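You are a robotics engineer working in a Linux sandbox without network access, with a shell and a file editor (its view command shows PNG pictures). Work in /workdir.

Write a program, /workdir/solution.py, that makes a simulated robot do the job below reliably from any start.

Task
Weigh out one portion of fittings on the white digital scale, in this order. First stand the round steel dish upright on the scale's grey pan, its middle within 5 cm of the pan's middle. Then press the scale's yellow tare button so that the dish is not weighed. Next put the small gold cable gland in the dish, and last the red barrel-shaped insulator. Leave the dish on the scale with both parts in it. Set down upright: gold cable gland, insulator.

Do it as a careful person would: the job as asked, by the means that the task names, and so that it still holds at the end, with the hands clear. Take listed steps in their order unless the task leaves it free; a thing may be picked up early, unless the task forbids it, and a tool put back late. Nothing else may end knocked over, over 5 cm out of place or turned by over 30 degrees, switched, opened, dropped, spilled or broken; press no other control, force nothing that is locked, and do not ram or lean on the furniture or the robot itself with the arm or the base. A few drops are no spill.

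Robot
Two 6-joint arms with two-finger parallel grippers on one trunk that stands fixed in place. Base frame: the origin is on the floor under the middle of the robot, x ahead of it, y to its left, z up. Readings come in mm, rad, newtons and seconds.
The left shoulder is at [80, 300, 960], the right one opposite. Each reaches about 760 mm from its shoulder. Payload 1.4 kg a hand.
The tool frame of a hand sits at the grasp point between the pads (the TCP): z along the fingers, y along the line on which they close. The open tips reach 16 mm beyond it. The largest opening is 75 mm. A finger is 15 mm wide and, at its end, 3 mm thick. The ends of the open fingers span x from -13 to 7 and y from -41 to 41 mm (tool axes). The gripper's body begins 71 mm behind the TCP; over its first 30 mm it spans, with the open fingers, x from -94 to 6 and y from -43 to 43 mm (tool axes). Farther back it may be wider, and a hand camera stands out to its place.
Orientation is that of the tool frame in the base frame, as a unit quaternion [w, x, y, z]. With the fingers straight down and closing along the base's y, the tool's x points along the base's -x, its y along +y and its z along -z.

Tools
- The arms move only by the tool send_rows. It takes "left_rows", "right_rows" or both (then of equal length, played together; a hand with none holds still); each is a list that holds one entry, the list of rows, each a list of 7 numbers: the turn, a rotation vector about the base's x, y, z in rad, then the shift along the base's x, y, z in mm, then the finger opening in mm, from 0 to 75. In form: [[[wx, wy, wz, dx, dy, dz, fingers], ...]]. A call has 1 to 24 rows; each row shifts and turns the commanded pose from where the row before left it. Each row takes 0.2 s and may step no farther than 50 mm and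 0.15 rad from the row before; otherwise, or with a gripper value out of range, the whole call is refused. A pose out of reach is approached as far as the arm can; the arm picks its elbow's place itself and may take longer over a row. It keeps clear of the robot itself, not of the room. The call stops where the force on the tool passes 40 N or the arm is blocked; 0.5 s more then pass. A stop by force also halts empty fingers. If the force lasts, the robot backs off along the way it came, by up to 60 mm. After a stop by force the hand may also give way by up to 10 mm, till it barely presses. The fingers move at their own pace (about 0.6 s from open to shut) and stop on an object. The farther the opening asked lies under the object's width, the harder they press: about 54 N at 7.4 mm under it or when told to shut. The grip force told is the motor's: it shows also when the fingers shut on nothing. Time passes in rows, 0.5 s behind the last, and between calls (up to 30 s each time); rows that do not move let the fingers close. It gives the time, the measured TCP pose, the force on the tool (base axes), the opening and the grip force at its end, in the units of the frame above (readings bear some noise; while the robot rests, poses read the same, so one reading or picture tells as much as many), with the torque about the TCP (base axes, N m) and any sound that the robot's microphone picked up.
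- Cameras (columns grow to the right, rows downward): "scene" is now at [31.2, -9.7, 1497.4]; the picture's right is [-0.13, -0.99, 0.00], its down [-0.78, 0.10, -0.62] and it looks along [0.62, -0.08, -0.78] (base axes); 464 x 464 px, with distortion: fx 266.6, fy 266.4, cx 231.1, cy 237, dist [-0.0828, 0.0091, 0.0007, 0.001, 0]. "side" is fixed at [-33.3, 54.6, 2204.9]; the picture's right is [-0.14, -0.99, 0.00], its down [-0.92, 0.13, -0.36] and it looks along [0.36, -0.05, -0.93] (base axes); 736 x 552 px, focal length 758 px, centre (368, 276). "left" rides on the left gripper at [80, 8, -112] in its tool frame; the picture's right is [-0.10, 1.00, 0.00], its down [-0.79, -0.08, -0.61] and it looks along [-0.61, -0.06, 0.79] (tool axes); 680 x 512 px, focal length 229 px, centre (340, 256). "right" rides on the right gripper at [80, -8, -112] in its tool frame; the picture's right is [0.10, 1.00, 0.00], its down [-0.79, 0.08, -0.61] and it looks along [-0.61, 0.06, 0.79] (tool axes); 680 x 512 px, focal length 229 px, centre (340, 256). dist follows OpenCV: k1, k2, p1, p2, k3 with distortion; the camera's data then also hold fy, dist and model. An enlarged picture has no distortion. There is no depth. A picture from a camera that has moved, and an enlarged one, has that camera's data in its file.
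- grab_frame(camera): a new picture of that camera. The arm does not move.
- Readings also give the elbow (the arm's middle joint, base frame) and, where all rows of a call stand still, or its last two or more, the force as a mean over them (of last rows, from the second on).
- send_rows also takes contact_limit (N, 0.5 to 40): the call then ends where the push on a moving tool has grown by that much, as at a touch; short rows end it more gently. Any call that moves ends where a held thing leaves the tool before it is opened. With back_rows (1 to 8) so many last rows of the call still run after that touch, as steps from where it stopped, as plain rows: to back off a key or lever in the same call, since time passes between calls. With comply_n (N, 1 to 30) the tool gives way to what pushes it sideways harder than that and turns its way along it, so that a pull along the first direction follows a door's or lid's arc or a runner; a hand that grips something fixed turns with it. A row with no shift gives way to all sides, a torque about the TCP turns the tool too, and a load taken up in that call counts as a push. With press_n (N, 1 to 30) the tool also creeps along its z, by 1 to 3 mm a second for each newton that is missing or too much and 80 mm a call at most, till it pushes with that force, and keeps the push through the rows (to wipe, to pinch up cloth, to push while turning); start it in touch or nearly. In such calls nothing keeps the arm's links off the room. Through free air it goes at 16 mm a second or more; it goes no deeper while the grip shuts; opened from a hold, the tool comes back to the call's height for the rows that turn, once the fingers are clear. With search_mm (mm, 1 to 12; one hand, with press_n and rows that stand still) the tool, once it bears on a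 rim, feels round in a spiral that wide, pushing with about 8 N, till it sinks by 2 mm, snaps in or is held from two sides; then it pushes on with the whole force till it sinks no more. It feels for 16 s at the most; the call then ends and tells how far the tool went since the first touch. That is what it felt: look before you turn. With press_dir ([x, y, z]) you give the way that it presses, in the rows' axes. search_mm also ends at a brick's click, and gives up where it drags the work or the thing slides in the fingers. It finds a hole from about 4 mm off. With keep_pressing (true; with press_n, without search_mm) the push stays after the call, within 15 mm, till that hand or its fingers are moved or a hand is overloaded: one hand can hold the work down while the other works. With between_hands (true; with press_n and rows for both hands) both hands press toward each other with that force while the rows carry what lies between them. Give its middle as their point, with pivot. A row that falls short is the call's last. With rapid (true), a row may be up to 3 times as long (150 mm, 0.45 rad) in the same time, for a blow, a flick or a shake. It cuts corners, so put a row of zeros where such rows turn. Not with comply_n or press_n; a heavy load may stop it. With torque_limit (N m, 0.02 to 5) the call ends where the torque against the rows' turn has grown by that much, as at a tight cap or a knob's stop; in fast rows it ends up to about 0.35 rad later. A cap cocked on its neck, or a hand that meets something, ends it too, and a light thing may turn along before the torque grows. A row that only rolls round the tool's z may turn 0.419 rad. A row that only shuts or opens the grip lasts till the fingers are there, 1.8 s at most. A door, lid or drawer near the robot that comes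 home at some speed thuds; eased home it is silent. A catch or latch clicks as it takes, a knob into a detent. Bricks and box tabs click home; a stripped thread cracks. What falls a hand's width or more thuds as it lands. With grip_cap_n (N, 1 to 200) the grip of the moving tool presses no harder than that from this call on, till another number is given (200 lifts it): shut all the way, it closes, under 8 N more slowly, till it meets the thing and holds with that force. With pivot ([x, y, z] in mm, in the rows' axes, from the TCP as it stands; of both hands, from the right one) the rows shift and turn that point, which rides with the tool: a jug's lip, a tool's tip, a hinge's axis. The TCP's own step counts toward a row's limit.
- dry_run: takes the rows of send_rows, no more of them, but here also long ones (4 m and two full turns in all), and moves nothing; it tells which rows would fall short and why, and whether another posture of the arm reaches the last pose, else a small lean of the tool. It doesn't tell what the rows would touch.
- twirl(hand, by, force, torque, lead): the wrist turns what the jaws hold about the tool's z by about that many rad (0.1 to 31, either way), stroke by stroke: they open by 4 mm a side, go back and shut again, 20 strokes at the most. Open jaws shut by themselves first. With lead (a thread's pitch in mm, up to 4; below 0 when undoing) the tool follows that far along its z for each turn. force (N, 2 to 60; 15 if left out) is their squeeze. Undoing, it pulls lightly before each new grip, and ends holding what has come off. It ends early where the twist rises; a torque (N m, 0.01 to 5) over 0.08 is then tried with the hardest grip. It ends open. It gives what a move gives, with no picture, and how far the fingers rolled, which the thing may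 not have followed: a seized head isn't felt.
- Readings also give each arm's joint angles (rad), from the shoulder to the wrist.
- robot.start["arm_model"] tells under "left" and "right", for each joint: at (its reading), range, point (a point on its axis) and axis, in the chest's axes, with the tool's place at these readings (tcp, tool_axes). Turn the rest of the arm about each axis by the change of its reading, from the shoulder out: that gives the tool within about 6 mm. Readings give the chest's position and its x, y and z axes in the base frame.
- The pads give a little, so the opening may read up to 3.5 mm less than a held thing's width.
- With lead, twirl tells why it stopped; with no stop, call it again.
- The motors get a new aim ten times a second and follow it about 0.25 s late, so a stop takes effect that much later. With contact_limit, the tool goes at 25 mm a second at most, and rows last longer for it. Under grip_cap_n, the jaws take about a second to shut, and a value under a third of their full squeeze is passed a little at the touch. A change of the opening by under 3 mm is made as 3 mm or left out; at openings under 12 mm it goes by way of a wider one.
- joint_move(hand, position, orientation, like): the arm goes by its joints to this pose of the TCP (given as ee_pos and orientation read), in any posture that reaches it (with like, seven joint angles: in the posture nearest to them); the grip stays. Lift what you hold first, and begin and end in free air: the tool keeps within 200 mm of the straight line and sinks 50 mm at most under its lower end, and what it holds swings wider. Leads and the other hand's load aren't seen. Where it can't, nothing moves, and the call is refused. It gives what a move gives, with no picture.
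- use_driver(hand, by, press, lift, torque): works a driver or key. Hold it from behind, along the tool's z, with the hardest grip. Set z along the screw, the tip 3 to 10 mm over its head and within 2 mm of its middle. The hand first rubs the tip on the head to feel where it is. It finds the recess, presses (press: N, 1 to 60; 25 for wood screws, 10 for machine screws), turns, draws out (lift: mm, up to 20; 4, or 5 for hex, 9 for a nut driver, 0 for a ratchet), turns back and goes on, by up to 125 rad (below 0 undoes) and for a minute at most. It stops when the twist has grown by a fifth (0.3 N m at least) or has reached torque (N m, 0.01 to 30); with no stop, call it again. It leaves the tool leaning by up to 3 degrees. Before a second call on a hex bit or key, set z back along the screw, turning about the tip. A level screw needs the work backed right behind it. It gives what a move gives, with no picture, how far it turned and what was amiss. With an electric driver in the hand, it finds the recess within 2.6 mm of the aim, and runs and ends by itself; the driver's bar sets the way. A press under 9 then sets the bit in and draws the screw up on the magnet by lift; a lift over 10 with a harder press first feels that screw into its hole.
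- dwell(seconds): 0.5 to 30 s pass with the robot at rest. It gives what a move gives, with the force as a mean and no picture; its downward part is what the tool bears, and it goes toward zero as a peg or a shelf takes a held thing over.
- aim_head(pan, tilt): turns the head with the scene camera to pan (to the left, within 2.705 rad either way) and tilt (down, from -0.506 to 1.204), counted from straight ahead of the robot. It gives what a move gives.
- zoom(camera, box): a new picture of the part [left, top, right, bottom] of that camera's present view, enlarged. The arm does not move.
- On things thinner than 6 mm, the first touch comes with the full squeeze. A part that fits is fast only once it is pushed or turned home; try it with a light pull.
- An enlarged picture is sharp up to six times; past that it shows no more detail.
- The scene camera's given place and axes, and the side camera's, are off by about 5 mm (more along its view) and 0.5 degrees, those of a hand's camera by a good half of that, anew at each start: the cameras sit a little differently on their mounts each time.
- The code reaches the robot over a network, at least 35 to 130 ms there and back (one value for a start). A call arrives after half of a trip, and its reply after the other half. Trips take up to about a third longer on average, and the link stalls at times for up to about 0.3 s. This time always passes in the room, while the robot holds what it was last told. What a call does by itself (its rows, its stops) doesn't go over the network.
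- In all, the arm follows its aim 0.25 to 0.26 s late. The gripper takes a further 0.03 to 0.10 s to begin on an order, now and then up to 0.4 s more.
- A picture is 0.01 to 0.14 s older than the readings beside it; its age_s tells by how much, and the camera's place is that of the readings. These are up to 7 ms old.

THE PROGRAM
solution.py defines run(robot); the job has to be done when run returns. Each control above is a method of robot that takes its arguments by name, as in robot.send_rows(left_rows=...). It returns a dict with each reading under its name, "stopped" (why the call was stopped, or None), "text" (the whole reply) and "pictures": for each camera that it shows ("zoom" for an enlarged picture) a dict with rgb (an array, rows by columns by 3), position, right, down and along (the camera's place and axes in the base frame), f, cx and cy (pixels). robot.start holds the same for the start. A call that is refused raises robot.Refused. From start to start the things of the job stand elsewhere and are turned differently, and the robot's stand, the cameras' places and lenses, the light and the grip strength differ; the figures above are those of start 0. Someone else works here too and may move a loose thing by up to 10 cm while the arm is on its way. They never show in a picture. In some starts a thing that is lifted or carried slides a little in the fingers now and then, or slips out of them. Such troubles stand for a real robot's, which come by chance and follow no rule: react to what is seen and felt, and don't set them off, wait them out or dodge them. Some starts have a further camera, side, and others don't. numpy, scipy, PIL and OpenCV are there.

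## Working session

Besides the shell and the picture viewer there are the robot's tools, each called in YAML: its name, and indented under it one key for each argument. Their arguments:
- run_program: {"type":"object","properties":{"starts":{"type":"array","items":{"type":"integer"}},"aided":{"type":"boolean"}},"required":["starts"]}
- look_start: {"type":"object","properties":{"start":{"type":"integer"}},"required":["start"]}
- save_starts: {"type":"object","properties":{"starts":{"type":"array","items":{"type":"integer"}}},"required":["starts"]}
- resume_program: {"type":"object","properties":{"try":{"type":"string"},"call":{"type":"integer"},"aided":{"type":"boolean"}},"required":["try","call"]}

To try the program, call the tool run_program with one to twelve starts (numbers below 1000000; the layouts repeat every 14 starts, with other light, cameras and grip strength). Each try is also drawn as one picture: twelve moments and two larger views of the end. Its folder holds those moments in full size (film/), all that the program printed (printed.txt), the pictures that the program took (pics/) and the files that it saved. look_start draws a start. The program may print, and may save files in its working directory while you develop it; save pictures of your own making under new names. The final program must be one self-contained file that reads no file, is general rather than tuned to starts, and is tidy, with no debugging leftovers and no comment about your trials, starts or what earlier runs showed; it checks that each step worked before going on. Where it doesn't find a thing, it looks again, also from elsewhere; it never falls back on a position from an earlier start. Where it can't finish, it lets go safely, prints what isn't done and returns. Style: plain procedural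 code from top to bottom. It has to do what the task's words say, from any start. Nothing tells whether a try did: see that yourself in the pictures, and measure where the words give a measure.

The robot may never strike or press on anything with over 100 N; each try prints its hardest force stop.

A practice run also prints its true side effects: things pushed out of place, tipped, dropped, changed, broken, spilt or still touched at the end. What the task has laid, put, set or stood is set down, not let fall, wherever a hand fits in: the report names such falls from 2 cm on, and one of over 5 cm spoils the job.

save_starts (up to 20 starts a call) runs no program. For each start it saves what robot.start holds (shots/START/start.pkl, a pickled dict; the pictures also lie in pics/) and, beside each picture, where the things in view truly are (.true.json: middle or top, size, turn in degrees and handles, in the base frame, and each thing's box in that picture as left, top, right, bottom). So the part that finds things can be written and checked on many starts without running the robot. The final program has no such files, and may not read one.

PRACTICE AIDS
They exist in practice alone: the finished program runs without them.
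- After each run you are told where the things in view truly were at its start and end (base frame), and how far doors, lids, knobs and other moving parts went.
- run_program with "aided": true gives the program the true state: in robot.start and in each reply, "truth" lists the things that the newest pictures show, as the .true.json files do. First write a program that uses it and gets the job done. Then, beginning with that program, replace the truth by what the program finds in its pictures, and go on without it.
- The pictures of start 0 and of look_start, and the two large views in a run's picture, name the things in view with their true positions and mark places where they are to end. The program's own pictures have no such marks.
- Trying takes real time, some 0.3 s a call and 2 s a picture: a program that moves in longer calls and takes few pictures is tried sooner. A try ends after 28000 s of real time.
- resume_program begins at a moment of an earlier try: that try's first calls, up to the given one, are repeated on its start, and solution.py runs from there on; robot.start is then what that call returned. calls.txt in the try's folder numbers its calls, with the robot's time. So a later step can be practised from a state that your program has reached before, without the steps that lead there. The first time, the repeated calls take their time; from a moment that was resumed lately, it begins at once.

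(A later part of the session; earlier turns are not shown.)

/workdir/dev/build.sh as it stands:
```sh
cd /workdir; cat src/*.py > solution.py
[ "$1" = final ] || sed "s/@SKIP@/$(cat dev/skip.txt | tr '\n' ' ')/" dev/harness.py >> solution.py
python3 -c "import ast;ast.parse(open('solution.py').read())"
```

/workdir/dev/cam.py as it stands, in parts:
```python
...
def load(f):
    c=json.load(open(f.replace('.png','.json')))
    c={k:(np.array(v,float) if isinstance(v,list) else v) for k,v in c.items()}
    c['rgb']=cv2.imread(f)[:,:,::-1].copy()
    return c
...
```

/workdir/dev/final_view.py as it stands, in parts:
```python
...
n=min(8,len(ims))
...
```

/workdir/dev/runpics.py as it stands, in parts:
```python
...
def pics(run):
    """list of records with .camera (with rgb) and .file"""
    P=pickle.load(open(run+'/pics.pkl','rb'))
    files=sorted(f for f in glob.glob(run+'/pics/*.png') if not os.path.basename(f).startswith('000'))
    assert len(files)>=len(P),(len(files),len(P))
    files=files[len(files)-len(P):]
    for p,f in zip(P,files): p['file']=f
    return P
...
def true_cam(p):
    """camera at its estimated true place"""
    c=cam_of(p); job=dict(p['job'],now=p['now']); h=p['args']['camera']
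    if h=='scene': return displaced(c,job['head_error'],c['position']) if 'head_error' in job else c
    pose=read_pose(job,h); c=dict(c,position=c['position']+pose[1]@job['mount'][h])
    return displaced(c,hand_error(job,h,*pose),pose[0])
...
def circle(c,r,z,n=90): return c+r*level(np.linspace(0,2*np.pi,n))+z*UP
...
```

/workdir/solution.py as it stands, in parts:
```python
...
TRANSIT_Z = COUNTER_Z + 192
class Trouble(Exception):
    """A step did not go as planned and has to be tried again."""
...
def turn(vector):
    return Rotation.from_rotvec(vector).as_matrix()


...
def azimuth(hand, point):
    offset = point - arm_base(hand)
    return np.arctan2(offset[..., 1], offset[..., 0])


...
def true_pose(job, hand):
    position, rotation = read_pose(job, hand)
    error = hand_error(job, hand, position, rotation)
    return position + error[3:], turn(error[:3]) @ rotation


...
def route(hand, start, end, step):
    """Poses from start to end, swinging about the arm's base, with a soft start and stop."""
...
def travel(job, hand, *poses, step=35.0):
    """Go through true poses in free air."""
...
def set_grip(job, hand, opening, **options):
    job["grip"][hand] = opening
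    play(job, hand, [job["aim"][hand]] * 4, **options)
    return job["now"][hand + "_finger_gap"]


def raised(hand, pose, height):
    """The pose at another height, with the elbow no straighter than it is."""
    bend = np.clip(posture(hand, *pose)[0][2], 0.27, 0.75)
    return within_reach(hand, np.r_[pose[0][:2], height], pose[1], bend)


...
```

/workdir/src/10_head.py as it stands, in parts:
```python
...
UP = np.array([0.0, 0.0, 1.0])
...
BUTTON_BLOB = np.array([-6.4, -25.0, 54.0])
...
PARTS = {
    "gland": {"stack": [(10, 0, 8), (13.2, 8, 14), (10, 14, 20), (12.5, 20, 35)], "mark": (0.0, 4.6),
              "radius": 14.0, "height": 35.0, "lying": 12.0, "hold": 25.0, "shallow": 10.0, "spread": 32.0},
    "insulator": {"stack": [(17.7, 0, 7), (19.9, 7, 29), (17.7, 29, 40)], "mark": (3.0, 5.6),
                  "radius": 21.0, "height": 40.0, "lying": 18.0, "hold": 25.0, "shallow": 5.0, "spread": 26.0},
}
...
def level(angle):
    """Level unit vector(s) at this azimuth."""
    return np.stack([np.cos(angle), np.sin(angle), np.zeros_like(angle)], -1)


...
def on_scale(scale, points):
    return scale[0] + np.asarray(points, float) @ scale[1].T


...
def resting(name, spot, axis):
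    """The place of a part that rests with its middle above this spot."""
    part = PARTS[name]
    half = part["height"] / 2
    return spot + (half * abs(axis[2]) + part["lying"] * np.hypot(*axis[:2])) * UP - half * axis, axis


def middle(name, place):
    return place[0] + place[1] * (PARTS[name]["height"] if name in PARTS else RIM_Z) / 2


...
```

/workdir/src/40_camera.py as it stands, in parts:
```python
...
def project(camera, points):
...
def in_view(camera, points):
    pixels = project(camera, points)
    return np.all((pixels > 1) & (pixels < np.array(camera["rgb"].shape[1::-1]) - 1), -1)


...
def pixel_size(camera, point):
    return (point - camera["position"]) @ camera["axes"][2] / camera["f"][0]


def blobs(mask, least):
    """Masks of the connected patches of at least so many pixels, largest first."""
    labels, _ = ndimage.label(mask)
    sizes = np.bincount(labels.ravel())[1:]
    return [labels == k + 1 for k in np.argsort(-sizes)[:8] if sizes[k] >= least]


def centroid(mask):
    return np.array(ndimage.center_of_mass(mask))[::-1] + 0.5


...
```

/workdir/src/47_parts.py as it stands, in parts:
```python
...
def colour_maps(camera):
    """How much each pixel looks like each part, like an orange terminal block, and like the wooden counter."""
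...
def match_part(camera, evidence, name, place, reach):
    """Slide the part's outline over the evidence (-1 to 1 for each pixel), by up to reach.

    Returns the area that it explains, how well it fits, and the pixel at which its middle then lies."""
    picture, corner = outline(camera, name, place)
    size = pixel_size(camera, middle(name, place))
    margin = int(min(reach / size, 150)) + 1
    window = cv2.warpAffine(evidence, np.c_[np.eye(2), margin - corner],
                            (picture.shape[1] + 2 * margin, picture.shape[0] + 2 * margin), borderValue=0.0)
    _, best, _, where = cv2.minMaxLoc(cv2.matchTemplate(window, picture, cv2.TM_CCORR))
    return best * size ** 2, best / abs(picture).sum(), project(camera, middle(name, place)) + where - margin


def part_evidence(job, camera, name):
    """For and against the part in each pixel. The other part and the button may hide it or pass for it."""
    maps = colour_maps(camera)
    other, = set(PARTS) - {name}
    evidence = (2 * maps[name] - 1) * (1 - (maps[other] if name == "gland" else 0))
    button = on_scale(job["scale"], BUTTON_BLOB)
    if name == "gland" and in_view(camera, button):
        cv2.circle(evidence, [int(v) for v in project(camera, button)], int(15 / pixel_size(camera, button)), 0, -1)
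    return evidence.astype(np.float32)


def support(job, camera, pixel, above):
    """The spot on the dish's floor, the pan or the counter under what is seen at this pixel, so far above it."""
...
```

```bash
cd /workdir; cat dev/harness.py; cat dev/skip.txt; cat dev/final_view.py; cat dev/testplan.py; cat dev/runpics.py; ls runs
```

```text
# ======== dev harness
import pickle as _pk, traceback as _tb, time as _time
np.set_printoptions(precision=1, suppress=True, linewidth=200)
TRUTH = {}; _LOG = []; _PICS = []; _MOVES = []; _JOB = [None]; _STACK = []; _N = [0]
def _log(*a): _LOG.append('  ' * len(_STACK) + ' '.join(str(x) for x in a))
class _Proxy:
    def __init__(s, robot): s._r = robot; s.start = robot.start; s.Refused = robot.Refused; _truth(robot.start)
    def __getattr__(s, name):
        f = getattr(s._r, name)
        def call(**k):
            r = f(**k); _N[0] += 1; _truth(r); job = _JOB[0]
            if name in ('send_rows', 'joint_move'):
                h = k.get('hand') or ('left' if 'left_rows' in k else 'right')
                j = dict(job, now=r); p, R = true_pose(j, h); rp, rR = read_pose(j, h)
                _MOVES.append(dict(n=_N[0], hand=h, aim=job['aim'][h], load=job['load'][h], true=(p, R), stack=list(_STACK), now={a: b for a, b in r.items() if a not in ('pictures', 'truth', 'text')}, truth=dict(TRUTH)))
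                _log('#%d t%.1f' % (_N[0], r['time_s']), h[0], len(k.get(h + '_rows', [[]])[0]), 'true', p, 'lag', rp - job['aim'][h][0], np.degrees(turn_between(job['aim'][h][1], rR)), 'F', r[h + '_wrist_force'], 'gap', r[h + '_finger_gap'], r[h + '_gripper_force'], r['stopped'] or '', {a: b for a, b in k.items() if 'rows' not in a} or '',
                     [f'{a}: {b}' for a, b in r.items() if not a.startswith(('left_', 'right_', 'chest', 'head', 'text', 'time', 'truth', 'pictures', 'stopped')) and 'joints allow' not in a] or '')
            if name in ('zoom', 'grab_frame'):
                _log('#%d pic' % _N[0], k)
                _PICS.append(dict(n=_N[0], stack=list(_STACK), args=k, reply={'pictures': {c: {a: b for a, b in p.items() if a != 'rgb'} for c, p in r['pictures'].items()}}, truth=dict(TRUTH),
                                  job=_pk.loads(_pk.dumps({a: b for a, b in job.items() if a not in ('robot', 'head', 'now')})), now={a: b for a, b in job['now'].items() if a not in ('pictures', 'truth')}))
            return r
        return call
def _truth(r):
    for t in r.get('truth') or []:
        old = TRUTH.get(t['name']); TRUTH[t['name']] = t
        if t['name'] in ('steel parts dish', 'gold cable gland', 'busbar insulator') and old and (np.abs(np.subtract(old['centre'], t['centre'])).max() > 1.5 or abs(old['tilt'] - t['tilt']) > 1):
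            job = _JOB[0]; S = np.array(TRUTH['counting scale pan']['top']) - PAN
            c = on_scale(job['scale'], np.array(t['centre']) - S) if 'scale' in job else t['centre']
            near = min((true_pose(job, h)[0] for h in SIDE), key=lambda p: np.linalg.norm(p - c))
            _log('@@', t['name'], c, 'tilt', t['tilt'], 'yaw', t['yaw'], 'moved', np.subtract(t['centre'], old['centre']), 'from tcp', c - near)
_KEY = {'dish': 'steel parts dish', 'gland': 'gold cable gland', 'insulator': 'busbar insulator'}
def _tc(job, n):
    if _KEY[n] in TRUTH and 'counting scale pan' in TRUTH: return on_scale(job['scale'], np.array(TRUTH[_KEY[n]]['centre']) - np.array(TRUTH['counting scale pan']['top']) + PAN)
def _short(v):
    if isinstance(v, dict): return '{' + ', '.join(f'{a}: {_short(b)}' for a, b in v.items() if a not in ('rgb', 'axes', 'dist', 'centre')) + '}'
    if isinstance(v, list) and len(v) > 6: return f'<{len(v)} items>'
    if isinstance(v, (tuple, list)): return '(' + ', '.join(_short(b) for b in v) + ')'
    if isinstance(v, np.ndarray):
        if v.shape == (3, 3): return 'R(hd %.0f tilt %.0f)' % (np.degrees(np.arctan2(v[1, 2], v[0, 2])), np.degrees(np.arccos(np.clip(-v[2, 2], -1, 1))))
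        return str(v) if v.size < 10 else f'<{v.shape}>'
    return '%.2f' % v if isinstance(v, (float, np.floating)) else str(v)
def _wrap(name, quiet=False):
    f = globals()[name]
    def g(*a, **k):
        if a and isinstance(a[0], dict) and 'robot' in a[0]: _JOB[0] = a[0]
        if quiet: return f(*a, **k)
        _log('>', name, *[x for x in a if isinstance(x, str)]); _STACK.append(name + ''.join(':' + x for x in a if isinstance(x, str)))
        try: out = f(*a, **k)
        except Exception as e:
            _STACK.pop(); _log('! ', name, repr(e)); raise
        _STACK.pop()
        if name == 'fit_rim' and _STACK and _STACK[-1].startswith('find'): _LOG.pop()
        elif name == 'learn_from_panel':
            V = a[0]['views'][a[1]]; e = hand_error(a[0], a[1], *a[3]); _log('< views', len(V), 'model', np.degrees(e[:3]), e[3:], *(('last', np.degrees(V[-1][1][:3]), V[-1][1][3:]) if V else ()))
        elif name == 'find_scale': _log('< scale', a[0].get('scale', [0])[0], np.degrees(a[0]['head_error'][:3]), a[0]['head_error'][3:])
        elif name == 'survey': _log('< things', *[f'{n}: {middle(n, p)} {p[1]}' + (f' err {middle(n, p) - _tc(a[0], n)}' if _tc(a[0], n) is not None else '') for n, p in a[0]['things'].items()])
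        elif out is not None: _log('<', name, _short(out))
        return out
    globals()[name] = g
_QUIET = ['read_pose']
_SKIP = set('''turn turn_between yaw level leaning grid on_scale arm_base azimuth posture error_basis hand_error read_pose true_pose as_read within_reach route play nudge rest_pose raised
finger_balls body_balls box_distance post_distance free_space clearance pose_cost without rim_grasp pan_spots dish_spots camera_of displaced project at_height in_view sample pixel_size blobs middle_of head_view
yellowness frame_points match_panel measure_panel fit_panel counter_tiles display_ink hand_shot hand_view run truth_of transit_height settle travel pose_from braced hover relax check_hold set_grip'''.split())
_SKIP |= set(open('/dev/null').read().split()) | set("""@SKIP@""".split())
for _n, _f in list(globals().items()):
    if type(_f).__name__ == 'function' and _f.__module__ == run.__module__ and not _n.startswith('_') and _n not in _SKIP: _wrap(_n)
for _n in ('park', 'aim_head'): _wrap(_n, True)
_run = run
def run(robot):
    t = _time.time()
    try: _run(_Proxy(robot))
    except Exception: _log(_tb.format_exc()); print(_tb.format_exc()[-600:])
    _log('real %.0f s' % (_time.time() - t))
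    open('log.txt', 'w').write('\n'.join(_LOG) + '\n'); _pk.dump(_PICS, open('pics.pkl', 'wb')); _pk.dump(_MOVES, open('moves.pkl', 'wb'))
apart ramp tipped_to resting middle in_dish part_grips grip_costs centroid edge_field rim_scores colour_maps outline match_part part_evidence support find_part counter_map holds look_for search clear_hands
exec(open('/workdir/dev/runpics.py').read().split("if __name__")[0])
ims=[]
for run in sorted(sum([glob.glob(g) for g in sys.argv[1:]],[])):
    P=[p for p in pics(run) if 'box' in p['args'] and p['args']['box'][2]-p['args']['box'][0]<100]
    p=P[-1]; c=true_cam(p); job=p['job']; d=job['things']['dish'][0]
    h=int(62/pixel_size(c,d)); u,v=project(c,d+35*UP).astype(int)
    im=c['rgb'][...,::-1].copy(); e=np.repeat(((part_evidence(job,c,'gland')+1)*127).astype(np.uint8)[...,None],3,-1); t=''
    for name in PARTS:
        fit,place=find_part(job,c,name); t+='%.2f %s '%(fit,'-' if place is None else 'U' if place[1][2]>0.9 else 'D' if place[1][2]<-0.9 else 'L')
        if place is None: continue
        pic,corner=outline(c,name,place); cs,_=cv2.findContours((pic>0.5).astype(np.uint8),cv2.RETR_LIST,cv2.CHAIN_APPROX_NONE,offset=tuple(int(v) for v in corner)); cv2.drawContours(e,cs,-1,(0,200,0),1)
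    cut=lambda a: cv2.resize(np.pad(a,((h,h),(h,h),(0,0)))[v:v+2*h,u:u+2*h],(180,180),interpolation=cv2.INTER_AREA)
    o=np.vstack([cut(im),cut(e)]); cv2.putText(o,run.split('start')[1]+' '+t,(2,12),0,0.45,(0,255,255),1); ims.append(o)
n=min(8,len(ims))
while len(ims)%n: ims.append(ims[0]*0)
cv2.imwrite('/tmp/m.png',np.vstack([np.hstack(ims[i:i+n]) for i in range(0,len(ims),n)]))
import pickle, json, glob, time, sys
exec(''.join(open(f).read() for f in sorted(glob.glob('/workdir/src/*.py'))))
np.set_printoptions(precision=0,suppress=True,linewidth=160)
def desc(hand,p,R):
    a,room=posture(hand,p,R); l=yaw(-azimuth(hand,p))@R
    return 'pitch%4.0f side%3.0f roll%4.0f room%.2f'%(180-np.degrees(np.arctan2(l[0,2],l[2,2])%(2*np.pi)),np.degrees(a[4]),np.degrees(a[5]),room)
FRONT={}
def layout(i):
    T={};cl=[]
    for f in glob.glob(f'shots/{i}/pics/*.true.json'):
        for t in json.load(open(f))['things']:
            T[t['name']]=t
            if t['name']=='terminal block': cl+=[np.array(t['centre'][:2])+[a,b] for a in range(-28,29,7) for b in (-8,8)]
    f=lambda n:(np.r_[T[n]['centre'][:2],860.],UP)
    S=np.array(T['counting scale pan']['top'])-PAN
    front=[t for n,t in T.items() if 'drawer' in n]
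    job=dict(scale=(S,np.eye(3)),things=dict(dish=f('steel parts dish'),gland=f('gold cable gland'),insulator=f('busbar insulator')),clutter=cKDTree(cl))
    job['front']=min(job['things']['gland'][0][0],job['things']['insulator'][0][0])-45
    return job
def counter_map(job,kind,h):
    x, y = np.meshgrid(np.arange(220, 651, 5.0), np.arange(-600, 601, 5.0), indexing="ij")
    spots = np.stack([x, y, 0 * x + COUNTER_Z], -1)
    return spots,(free_space(job,spots+15*UP,job['things'])>10)*1.0*(spots[...,1]>job['scale'][0][1]-420)
PL=[]
def take(job,P): PL.append(P); P['from']=job['things'][P['name']]
def set_down(job,P):
    n=P['name']; C=P['put_rotation']@P['rotation'].T; a=C@job['things'][n][1]; f=P['foot']
    P['text']='%s %.0f %s op%d | %s -> %s'%(n[:5],P['cost'],P['hand'][0],P['opening'],desc(P['hand'],P['from'][0]+P['offset'],P['rotation']),desc(P['hand'],f+C@P['offset'],P['put_rotation']))
    if n!='dish':
        b=UP if a[2]>0.7 else np.r_[a[:2],0]/np.hypot(*a[:2]); m=middle(n,(f,a))
        P['text']+=' askew %.0f %s'%(np.degrees(np.arccos(min(1,a@b))),'DISH' if P['into_dish'] else 'U' if b[2] else 'L%.0f'%np.degrees(np.arctan2(b[1],b[0])))
        job['things'][n]=resting(n,np.r_[m[:2],971. if P['into_dish'] else 860.],b)
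    else: job['things'][n]=(f,UP)
    P['text']+=' '+str((f-on_scale(job['scale'],PAN))[:2] if n=='dish' else (f-job['things']['dish'][0])[:2] if P['into_dish'] else f[:2])
def finish(job,n,pr):
    for k in range(5):
        if n not in steps_left(job): return k
        t=time.time()
        try: move_part(job,n)
        except Stuck as e: pr('    STUCK',e); return 'X'
        pr('   ',PL[-1]['text'],'%.1fs'%(time.time()-t))
    return 'loop'
if __name__=='__main__':
    mode=sys.argv[1]; rng=np.random.default_rng(int(sys.argv[2]) if len(sys.argv)>2 else 0); pr=print if len(sys.argv)<4 else lambda *a:None
    for i in range(14):
        job=layout(i); job['tared']=True; stand_dish(job)
        if mode=='plain':
            print(i,PL[-1]['text'],'press',bool(plan_press(job))); [finish(job,n,print) for n in PARTS]; continue
        n=list(PARTS)[rng.integers(2)]
        if n=='insulator': finish(job,'gland',lambda *a:None)
        while True:
            if mode=='dish': spot=job['things']['dish'][0]+14*UP+rng.uniform(0,38)*level(rng.uniform(0,7))
            else: spot=job['things'][n][0]+rng.uniform(0,100)*level(rng.uniform(0,7))
            if spot[0]>job['front']+30 and free_space(job,spot+40*UP,without(job['things'],n))>(24 if mode=='dish' else 28): break
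        al=rng.uniform(-180,180); axis=UP if mode=='moved' else -UP if mode=='down' else level(np.radians(al))
        job['things'][n]=resting(n,spot,axis); pr(i,n,spot[:2],'to scale %.0f'%box_distance(spot-job['scale'][0],*SCALE_BOXES[0]),'al %.0f'%al)
        r=finish(job,n,pr)
        if pr is not print: print(f'{i}{n[0]}:{r}',end=' ',flush=True)
import pickle,sys,glob,cv2,os,json
exec(''.join(open(f).read() for f in sorted(glob.glob('/workdir/src/*.py'))))
np.set_printoptions(precision=1,suppress=True,linewidth=200)
def pics(run):
    """list of records with .camera (with rgb) and .file"""
    P=pickle.load(open(run+'/pics.pkl','rb'))
    files=sorted(f for f in glob.glob(run+'/pics/*.png') if not os.path.basename(f).startswith('000'))
    assert len(files)>=len(P),(len(files),len(P))
    files=files[len(files)-len(P):]
    for p,f in zip(P,files): p['file']=f
    return P
def cam_of(p):
    (k,d),=p['reply']['pictures'].items()
    return camera_of({'pictures':{k:dict(d,rgb=cv2.imread(p['file'])[:,:,::-1])}})
KEY = {'dish': 'steel parts dish', 'gland': 'gold cable gland', 'insulator': 'busbar insulator'}
def true_cam(p):
    """camera at its estimated true place"""
    c=cam_of(p); job=dict(p['job'],now=p['now']); h=p['args']['camera']
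    if h=='scene': return displaced(c,job['head_error'],c['position']) if 'head_error' in job else c
    pose=read_pose(job,h); c=dict(c,position=c['position']+pose[1]@job['mount'][h])
    return displaced(c,hand_error(job,h,*pose),pose[0])
def true_centre(p,name):
    T=p['truth']; S=np.array(T['counting scale pan']['top'])-PAN
    return on_scale(p['job']['scale'],np.array(T[KEY[name]]['centre'])-S)
def circle(c,r,z,n=90): return c+r*level(np.linspace(0,2*np.pi,n))+z*UP
def draw(im,cam,pts,k=1,col=(0,255,0),off=(0,0)):
    for u,v in (project(cam,pts)-off)*k: cv2.circle(im,(int(u),int(v)),1,col,-1)
if __name__=='__main__':
    for p in pics(sys.argv[1]):
        if len(sys.argv)<3 or sys.argv[2] in ' '.join(p['stack']): print(p['n'],os.path.basename(p['file']),p['stack'][-2:],p['args'].get('box',''))
002_start1
003_start1
004_start13
004_start3
005_start1
006_start1
007_start0
007_start12
007_start2
007_start3
007_start4
007_start5
007_start6
007_start7
008_start12
009_start12
009_start20
009_start22
009_start23
009_start24
009_start25
009_start27
009_start7
```

```bash
cd /workdir; cat dev/testpart.py; cat dev/mont.py; cat dev/summ.py; ls runs/009*/ | head -50; cat runs/009_start23/printed.txt | head -80
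```

```text
exec(open('/workdir/dev/runpics.py').read().split("if __name__")[0])
import time
mode=sys.argv[1]; ims=[]
def tile(c,job,name,place,text):
    pic,corner=outline(c,name,place); ev=part_evidence(job,c,name)
    im=c['rgb'][...,::-1].copy(); e=np.repeat(((ev+1)*127).astype(np.uint8)[...,None],3,-1)
    cs,_=cv2.findContours((pic>0.5).astype(np.uint8),cv2.RETR_LIST,cv2.CHAIN_APPROX_NONE,offset=tuple(int(v) for v in corner)); cv2.drawContours(e,cs,-1,(0,200,0),1)
    m=middle(name,place); h=int(36/pixel_size(c,m)); u,v=project(c,m).astype(int)
    cut=lambda a: cv2.resize(np.pad(a,((h,h),(h,h),(0,0)))[max(v,0):v+2*h,max(u,0):u+2*h],(120,120),interpolation=cv2.INTER_AREA)
    o=np.vstack([cut(im),cut(e)]); cv2.putText(o,text,(2,11),0,0.38,(255,0,0),1); ims.append(o)
for run in sorted(sum([glob.glob(g) for g in sys.argv[2:]],[])):
    out=[]; seen=set()
    for p in pics(run):
        if 'scale' not in p['job']: continue
        head=p['args']['camera']=='scene'; st=' '.join(p['stack'])
        if head!=(mode!='hand') or (head and 'box' not in p['args']): continue
        if not head and p['args']['camera'] not in p['job']['mount']: continue
        c=true_cam(p); job=dict(p['job']); job['things']={'dish':(true_centre(p,'dish')-21*UP,UP)} if KEY['dish'] in p['truth'] else {}
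        job.setdefault('front',job['scale'][0][0]-195)
        for name in PARTS:
            if KEY[name] not in p['truth']: continue
            m=true_centre(p,name); T=p['truth'][KEY[name]]
            if m[2]<850 or not in_view(c,m): continue
            if head:
                big=p['args']['box'][2]-p['args']['box'][0]>140
                key=(name,tuple((m//6).astype(int)))
                if big!=(mode=='tile') or key in seen or not in_view(c,m+25*level(np.arange(4)*np.pi/2)).all(): continue
                seen.add(key); t=time.time(); fit,place=find_part(job,c,name)
                if place is None: out.append(name[0]+' NONE'); continue
                out.append('%s%d %.2f %s %s%s'%(name[0],p['n'],fit,(middle(name,place)-m)[:2],'U' if place[1][2]>0.9 else 'D' if place[1][2]<-0.9 else 'L%.0f'%np.degrees(np.arctan2(place[1][1],place[1][0])),'' if T['tilt']<5 else ' (tilt %d yaw %d)'%(T['tilt'],T['yaw'])))
                tile(c,job,name,place,run[-2:]+' '+name[0]+str(p['n'])+' %.2f '%fit+out[-1].split(']')[1][:6])
            elif ('look_closely' in st or p['stack'][-1]=='take:'+name) and name in st and m[2]<890:
                axis=p['job']['things'][name][1] if isinstance(p['job']['things'][name],tuple) else UP
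                place=(m-PARTS[name]['height']/2*axis,axis); fit,foot=follow_part(job,c,name,place)
                out.append('%s%d %.2f %s'%(name[0],p['n'],fit,foot-place[0])); tile(c,job,name,(foot,axis),run[-2:]+' '+out[-1][:9])
    print(run[-8:],' | '.join(out))
while len(ims)%14: ims.append(ims[0]*0)
cv2.imwrite('/tmp/m.png',np.vstack([np.hstack(ims[i:i+14]) for i in range(0,min(len(ims),70),14)]))
import sys, cv2, numpy as np
out=sys.argv[1]; cols=int(sys.argv[2]); w=int(sys.argv[3]); fs=sys.argv[4:]
ims=[]
for f in fs:
    im=cv2.imread(f)
    if im is None: continue
    h=int(im.shape[0]*w/im.shape[1]); im=cv2.resize(im,(w,h),interpolation=cv2.INTER_AREA if w<im.shape[1] else cv2.INTER_CUBIC)
    cv2.putText(im,f[-34:],(3,12),0,0.4,(0,255,255),1); ims.append(im)
H=max(i.shape[0] for i in ims)
ims=[np.pad(i,((0,H-i.shape[0]),(0,0),(0,0))) for i in ims]
while len(ims)%cols: ims.append(ims[0]*0)
cv2.imwrite(out,np.vstack([np.hstack(ims[i:i+cols]) for i in range(0,len(ims),cols)]))
import pickle, json, glob, numpy as np, sys, os
for i in sorted(int(d) for d in os.listdir('shots')):
    s=pickle.load(open(f'shots/{i}/start.pkl','rb'))
    T={}
    for f in glob.glob(f'shots/{i}/pics/*.true.json'):
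        for t in json.load(open(f))['things']: T[t['name']]=t
    g=lambda n: (T[n].get('centre',T[n].get('top')),T[n].get('yaw'),T[n].get('size')) if n in T else None
    print(i,list(s['pictures']),'L',s['left_ee_pos'],'R',s['right_ee_pos'],s['head pan, tilt'],s['chest position'])
    for n in ['steel parts dish','counting scale pan','counting scale tare button','gold cable gland','busbar insulator']:
        print('    ',n,g(n), T[n].get('foot_top_z','') if n in T else '', T[n].get('axis','') if n in T else '')
    print('     other:',[n for n in T if n not in ['steel parts dish','counting scale pan','counting scale tare button','gold cable gland','busbar insulator']])
runs/009_start12/:
calls.txt
film
film.png
log.txt
moves.pkl
pics
pics.pkl
printed.txt
solution.py

runs/009_start20/:
calls.txt
film
film.png
log.txt
moves.pkl
pics
pics.pkl
printed.txt
solution.py

runs/009_start22/:
calls.txt
film
film.png
log.txt
moves.pkl
pics
pics.pkl
printed.txt
solution.py

runs/009_start23/:
calls.txt
film
film.png
log.txt
moves.pkl
pics
pics.pkl
printed.txt
solution.py

runs/009_start24/:
calls.txt
film
film.png
log.txt
moves.pkl
The job is done.
```

```bash
cd /workdir; export OMP_NUM_THREADS=1 OPENBLAS_NUM_THREADS=1
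python3 - <<'E'
import re
p='src/47_parts.py'; s=open(p).read()
s=s.replace('''    _, best, _, where = cv2.minMaxLoc(cv2.matchTemplate(window, picture, cv2.TM_CCORR))
    return best * size ** 2, best / abs(picture).sum(), project(camera, middle(name, place)) + where - margin
''','''    _, best, _, (u, v) = cv2.minMaxLoc(cv2.matchTemplate(window, picture, cv2.TM_CCORR))
    shown = abs(picture * window[v:v + picture.shape[0], u:u + picture.shape[1]]).sum()
    fit = best / max(shown, 0.6 * abs(picture).sum())
    return best * size ** 2, fit, project(camera, middle(name, place)) + (u, v) - margin
''')
s=s.replace('''    """For and against the part in each pixel. The other part and the button may hide it or pass for it."""
    maps = colour_maps(camera)
    other, = set(PARTS) - {name}
    evidence = (2 * maps[name] - 1) * (1 - (maps[other] if name == "gland" else 0))
    button = on_scale(job["scale"], BUTTON_BLOB)
    if name == "gland" and in_view(camera, button):
        cv2.circle(evidence, [int(v) for v in project(camera, button)], int(15 / pixel_size(camera, button)), 0, -1)
    return evidence.astype(np.float32)
''','''    """For and against the part in each pixel. The insulator and the button may hide the gland or pass for it."""
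    maps = colour_maps(camera)
    evidence = (2 * maps[name] - 1).astype(np.float32)
    if name == "gland":
        evidence *= ~ndimage.binary_fill_holes(maps["insulator"] > 0.5)
        button = on_scale(job["scale"], BUTTON_BLOB)
        if in_view(camera, button):
            cv2.circle(evidence, [int(v) for v in project(camera, button)], int(15 / pixel_size(camera, button)), 0, -1)
    return evidence
''')
open(p,'w').write(s)
E
cat > dev/margins.py <<'E'
exec(open('/workdir/dev/runpics.py').read().split("if __name__")[0])
def table(job,camera,name):
    evidence = part_evidence(job, camera, name); out={}
    for patch in blobs(evidence > 0.3, 60):
        spot = support(job, camera, centroid(patch), 20)
        area = patch.sum() * pixel_size(camera, spot) ** 2
        if not (job["front"] < spot[0] < 900 and 200 < area < 3500): continue
        for axis in np.r_[[UP, -UP], level(np.radians(np.arange(0, 360, 7.5)))]:
            above, pixel = middle(name, resting(name, np.zeros(3), axis))[2], centroid(patch)
            for reach in (15, 2):
                place = resting(name, support(job, camera, pixel, above), axis)
                explained, fit, pixel = match_part(camera, evidence, name, place, reach)
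            k='U' if axis[2]>0.9 else 'D' if axis[2]<-0.9 else 'L'
            if explained>out.get(k,(0,))[0]: out[k]=(explained,fit,np.degrees(np.arctan2(axis[1],axis[0])))
    return out
if __name__=='__main__':
  for run in sorted(sum([glob.glob(g) for g in sys.argv[1:]],[])):
    P=[p for p in pics(run) if 'box' in p['args'] and p['args']['box'][2]-p['args']['box'][0]<100]
    p=P[-1]; c=true_cam(p); job=p['job']
    print(run[-8:],*[n[0]+' '+' '.join('%s %.0f/%.2f'%(k,*v[:2]) for k,v in table(job,c,n).items())+' |' for n in PARTS])
E
python3 dev/margins.py 'runs/009*'; python3 dev/final_view.py 'runs/009*'
```

```text
_start12 g U 1235/0.83 D 973/0.72 L 901/0.70 | i U 2154/0.86 D 1949/0.82 L 1823/0.79 |
_start20 g U 1028/0.93 D 788/0.75 L 840/0.57 | i U 2290/0.91 D 2051/0.86 L 1889/0.81 |
_start22 g U 920/0.85 D 711/0.70 L 786/0.58 | i U 2270/0.91 D 2057/0.87 L 1887/0.82 |
_start23 g U 883/0.82 D 683/0.68 L 759/0.56 | i U 2447/0.92 D 2210/0.87 L 1935/0.81 |
_start24 g U 1326/0.87 D 1020/0.73 L 995/0.75 | i U 2219/0.85 D 1996/0.81 L 1833/0.77 |
_start25 g U 1038/0.83 D 825/0.70 L 845/0.75 | i U 2419/0.94 D 2192/0.89 L 1952/0.83 |
_start27 g U 893/0.90 D 651/0.70 L 728/0.53 | i U 2261/0.89 D 2027/0.84 L 1822/0.78 |
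9_start7 g U 1279/0.87 D 960/0.72 L 932/0.74 | i U 2144/0.86 D 1953/0.82 L 1791/0.77 |
```

View /tmp/m.png

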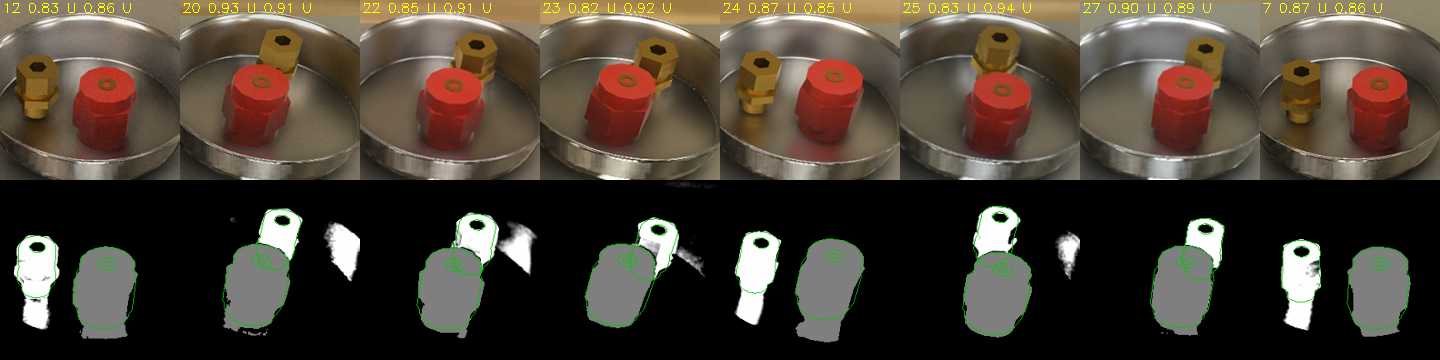

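```bash
cd /workdir; export OMP_NUM_THREADS=1 OPENBLAS_NUM_THREADS=1
cat > dev/hook.py <<'E'

# ======== dev hook: let a thing go on purpose, to practise the recovery
_SCEN = @SCEN@
_S = {}
_set_down = set_down
def set_down(job, plan):
    if not _S:
        eye = np.array(job['robot'].start['pictures']['scene']['position'])
        key = min(_SCEN, key=lambda k: np.linalg.norm(eye - k))
        _S.update(_SCEN[key] if np.linalg.norm(eye - key) < 0.2 else {'name': None})
    if _S['name'] != plan['name']:
        return _set_down(job, plan)
    _S['name'] = None
    hand, rotation = plan['hand'], plan['put_rotation']
    position = plan['foot'] + rotation @ plan['rotation'].T @ plan['offset']
    here = true_pose(job, hand); a = raised(hand, here, max(here[0][2], TRANSIT_Z)); b = raised(hand, (position, rotation), TRANSIT_Z + 10)
    path = route(hand, a, b, 8)
    p, R = path[min(int(_S['share'] * len(path)), len(path) - 1)]
    travel(job, hand, a, (p, R), step=22)
    if _S.get('tilt'):
        travel(job, hand, (p, turn(np.radians(_S['tilt']) * level(np.radians(_S['about']) + azimuth(hand, p))) @ R), step=22)
    set_grip(job, hand, 60)
    job['now'] = job['robot'].dwell(seconds=1.5)
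    raise Trouble('let go on purpose')
E
cat > dev/scen.py <<'E'
import pickle,sys
S=eval(sys.argv[1]); out={}
for i,(n,sh,t,ab) in S.items():
    s=pickle.load(open(f'/workdir/shots/{i}/start.pkl','rb')); out[tuple(float(v) for v in s['pictures']['scene']['position'])]=dict(name={'g':'gland','i':'insulator','d':'dish'}[n],share=sh,tilt=t,about=ab)
src=open('/workdir/solution.py').read(); k=src.index('# ======== dev harness')
open('/workdir/solution.py','w').write(src[:k]+open('/workdir/dev/hook.py').read().replace('@SCEN@',repr(out))+'\n'+src[k:])
E
bash dev/build.sh; python3 dev/scen.py "{0:('g',0.05,40,0),1:('i',0.05,45,0),2:('g',1,35,0),3:('i',1,40,180),4:('g',0.3,40,90),5:('i',0.3,45,90)}"; grep -n "_SCEN =" solution.py | cut -c1-200; cat runs/009_start25/log.txt | grep -n "@@\|left the\|slip" | cut -c1-220 | head -20
```

```text
1322:_SCEN = {(31.2, -9.7, 1497.4): {'name': 'gland', 'share': 0.05, 'tilt': 40, 'about': 0}, (38.8, -2.3, 1508.2): {'name': 'insulator', 'share': 0.05, 'tilt': 45, 'about': 0}, (29.8, 25.2, 1500.2): 
112:    @@ steel parts dish [576.8  61.8 883. ] tilt 3 yaw -164.0 moved [2. 2. 2.] from tcp [ 57.7 -41.2 -20. ]
114:    @@ steel parts dish [576.8  63.8 916. ] tilt 3 yaw -164.0 moved [ 0.  2. 33.] from tcp [ 57.7 -37.8  13.6]
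117:    @@ steel parts dish [631.9  36.9 881. ] tilt 0 yaw 177.0 moved [ 55. -27. -35.] from tcp [112.3 -67.  -57.5]
118:    #45 t58.6 r 24 true [ 584.7  -55.3 1074.7] lag [-21.4  81.1  -7.9] [0.4 1.3 7.9] F [-1.7, -1.6, -1.4] gap 0.0 39.0 stopped in row 20 (right hand): the held thing left the tool; the commanded pose is now the measu
119:  !  set_down Trouble('the right hand was stopped: stopped in row 20 (right hand): the held thing left the tool; the commanded pose is now the measured one')
120:!  stand_dish Trouble('the right hand was stopped: stopped in row 20 (right hand): the held thing left the tool; the commanded pose is now the measured one')
168:    @@ steel parts dish [635.9  39.9 926. ] tilt 1 yaw 178.0 moved [ 3.  3. 44.] from tcp [ 48.1 -49.7  22.2]
171:    @@ steel parts dish [ 637.6 -183.1 1027. ] tilt 1 yaw 171.0 moved [   1. -223.  101.] from tcp [  47.6 -274.9   77. ]
173:    @@ steel parts dish [ 638.6 -188.1 1027. ] tilt 1 yaw 171.0 moved [ 1. -5.  0.] from tcp [ 39.  -61.  -21.2]
175:    @@ steel parts dish [ 637.6 -189.1  995. ] tilt 1 yaw 171.0 moved [ -1.  -1. -32.] from tcp [ 37.7 -56.2 -52.9]
177:    @@ steel parts dish [ 633.6 -192.1  979. ] tilt 1 yaw 171.0 moved [ -4.  -3. -16.] from tcp [ 34.1 -58.6 -36.4]
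180:    @@ steel parts dish [ 636.6 -191.1  982. ] tilt 0 yaw 171.0 moved [2. 1. 2.] from tcp [ 40.  -55.1 -19.6]
184:    @@ steel parts dish [ 634.6 -192.1  978. ] tilt 0 yaw 170.0 moved [-1. -1. -2.] from tcp [ 37.6 -57.1 -22.1]
282:    @@ gold cable gland [ 400.7 -248.8  878. ] tilt 1 yaw -15.0 moved [-2. -1.  1.] from tcp [ 0.1  1.4 -4.9]
284:    @@ gold cable gland [ 402.7 -248.8  920. ] tilt 1 yaw -15.0 moved [ 2.  0. 42.] from tcp [ 2.1  1.8 37.1]
287:    @@ gold cable gland [ 624.6 -210.1 1052. ] tilt 1 yaw 18.0 moved [222.  38. 132.] from tcp [222.   40.3 126.7]
289:    @@ gold cable gland [ 635.6 -208.1 1053. ] tilt 1 yaw 20.0 moved [11.  2.  1.] from tcp [11.   5.  -5.5]
298:    @@ gold cable gland [ 671.6 -202.  1018. ] tilt 2 yaw 20.0 moved [ 36.   6. -35.] from tcp [ 36.6   8.7 -42.2]
300:    @@ gold cable gland [ 671.6 -202.   989. ] tilt 1 yaw 20.0 moved [  0.   0. -29.] from tcp [  0.3   3.  -36. ]
303:    @@ gold cable gland [ 667.6 -203.   993. ] tilt 1 yaw 20.0 moved [-3. -1.  4.] from tcp [-3.2  1.1 -4.4]
```

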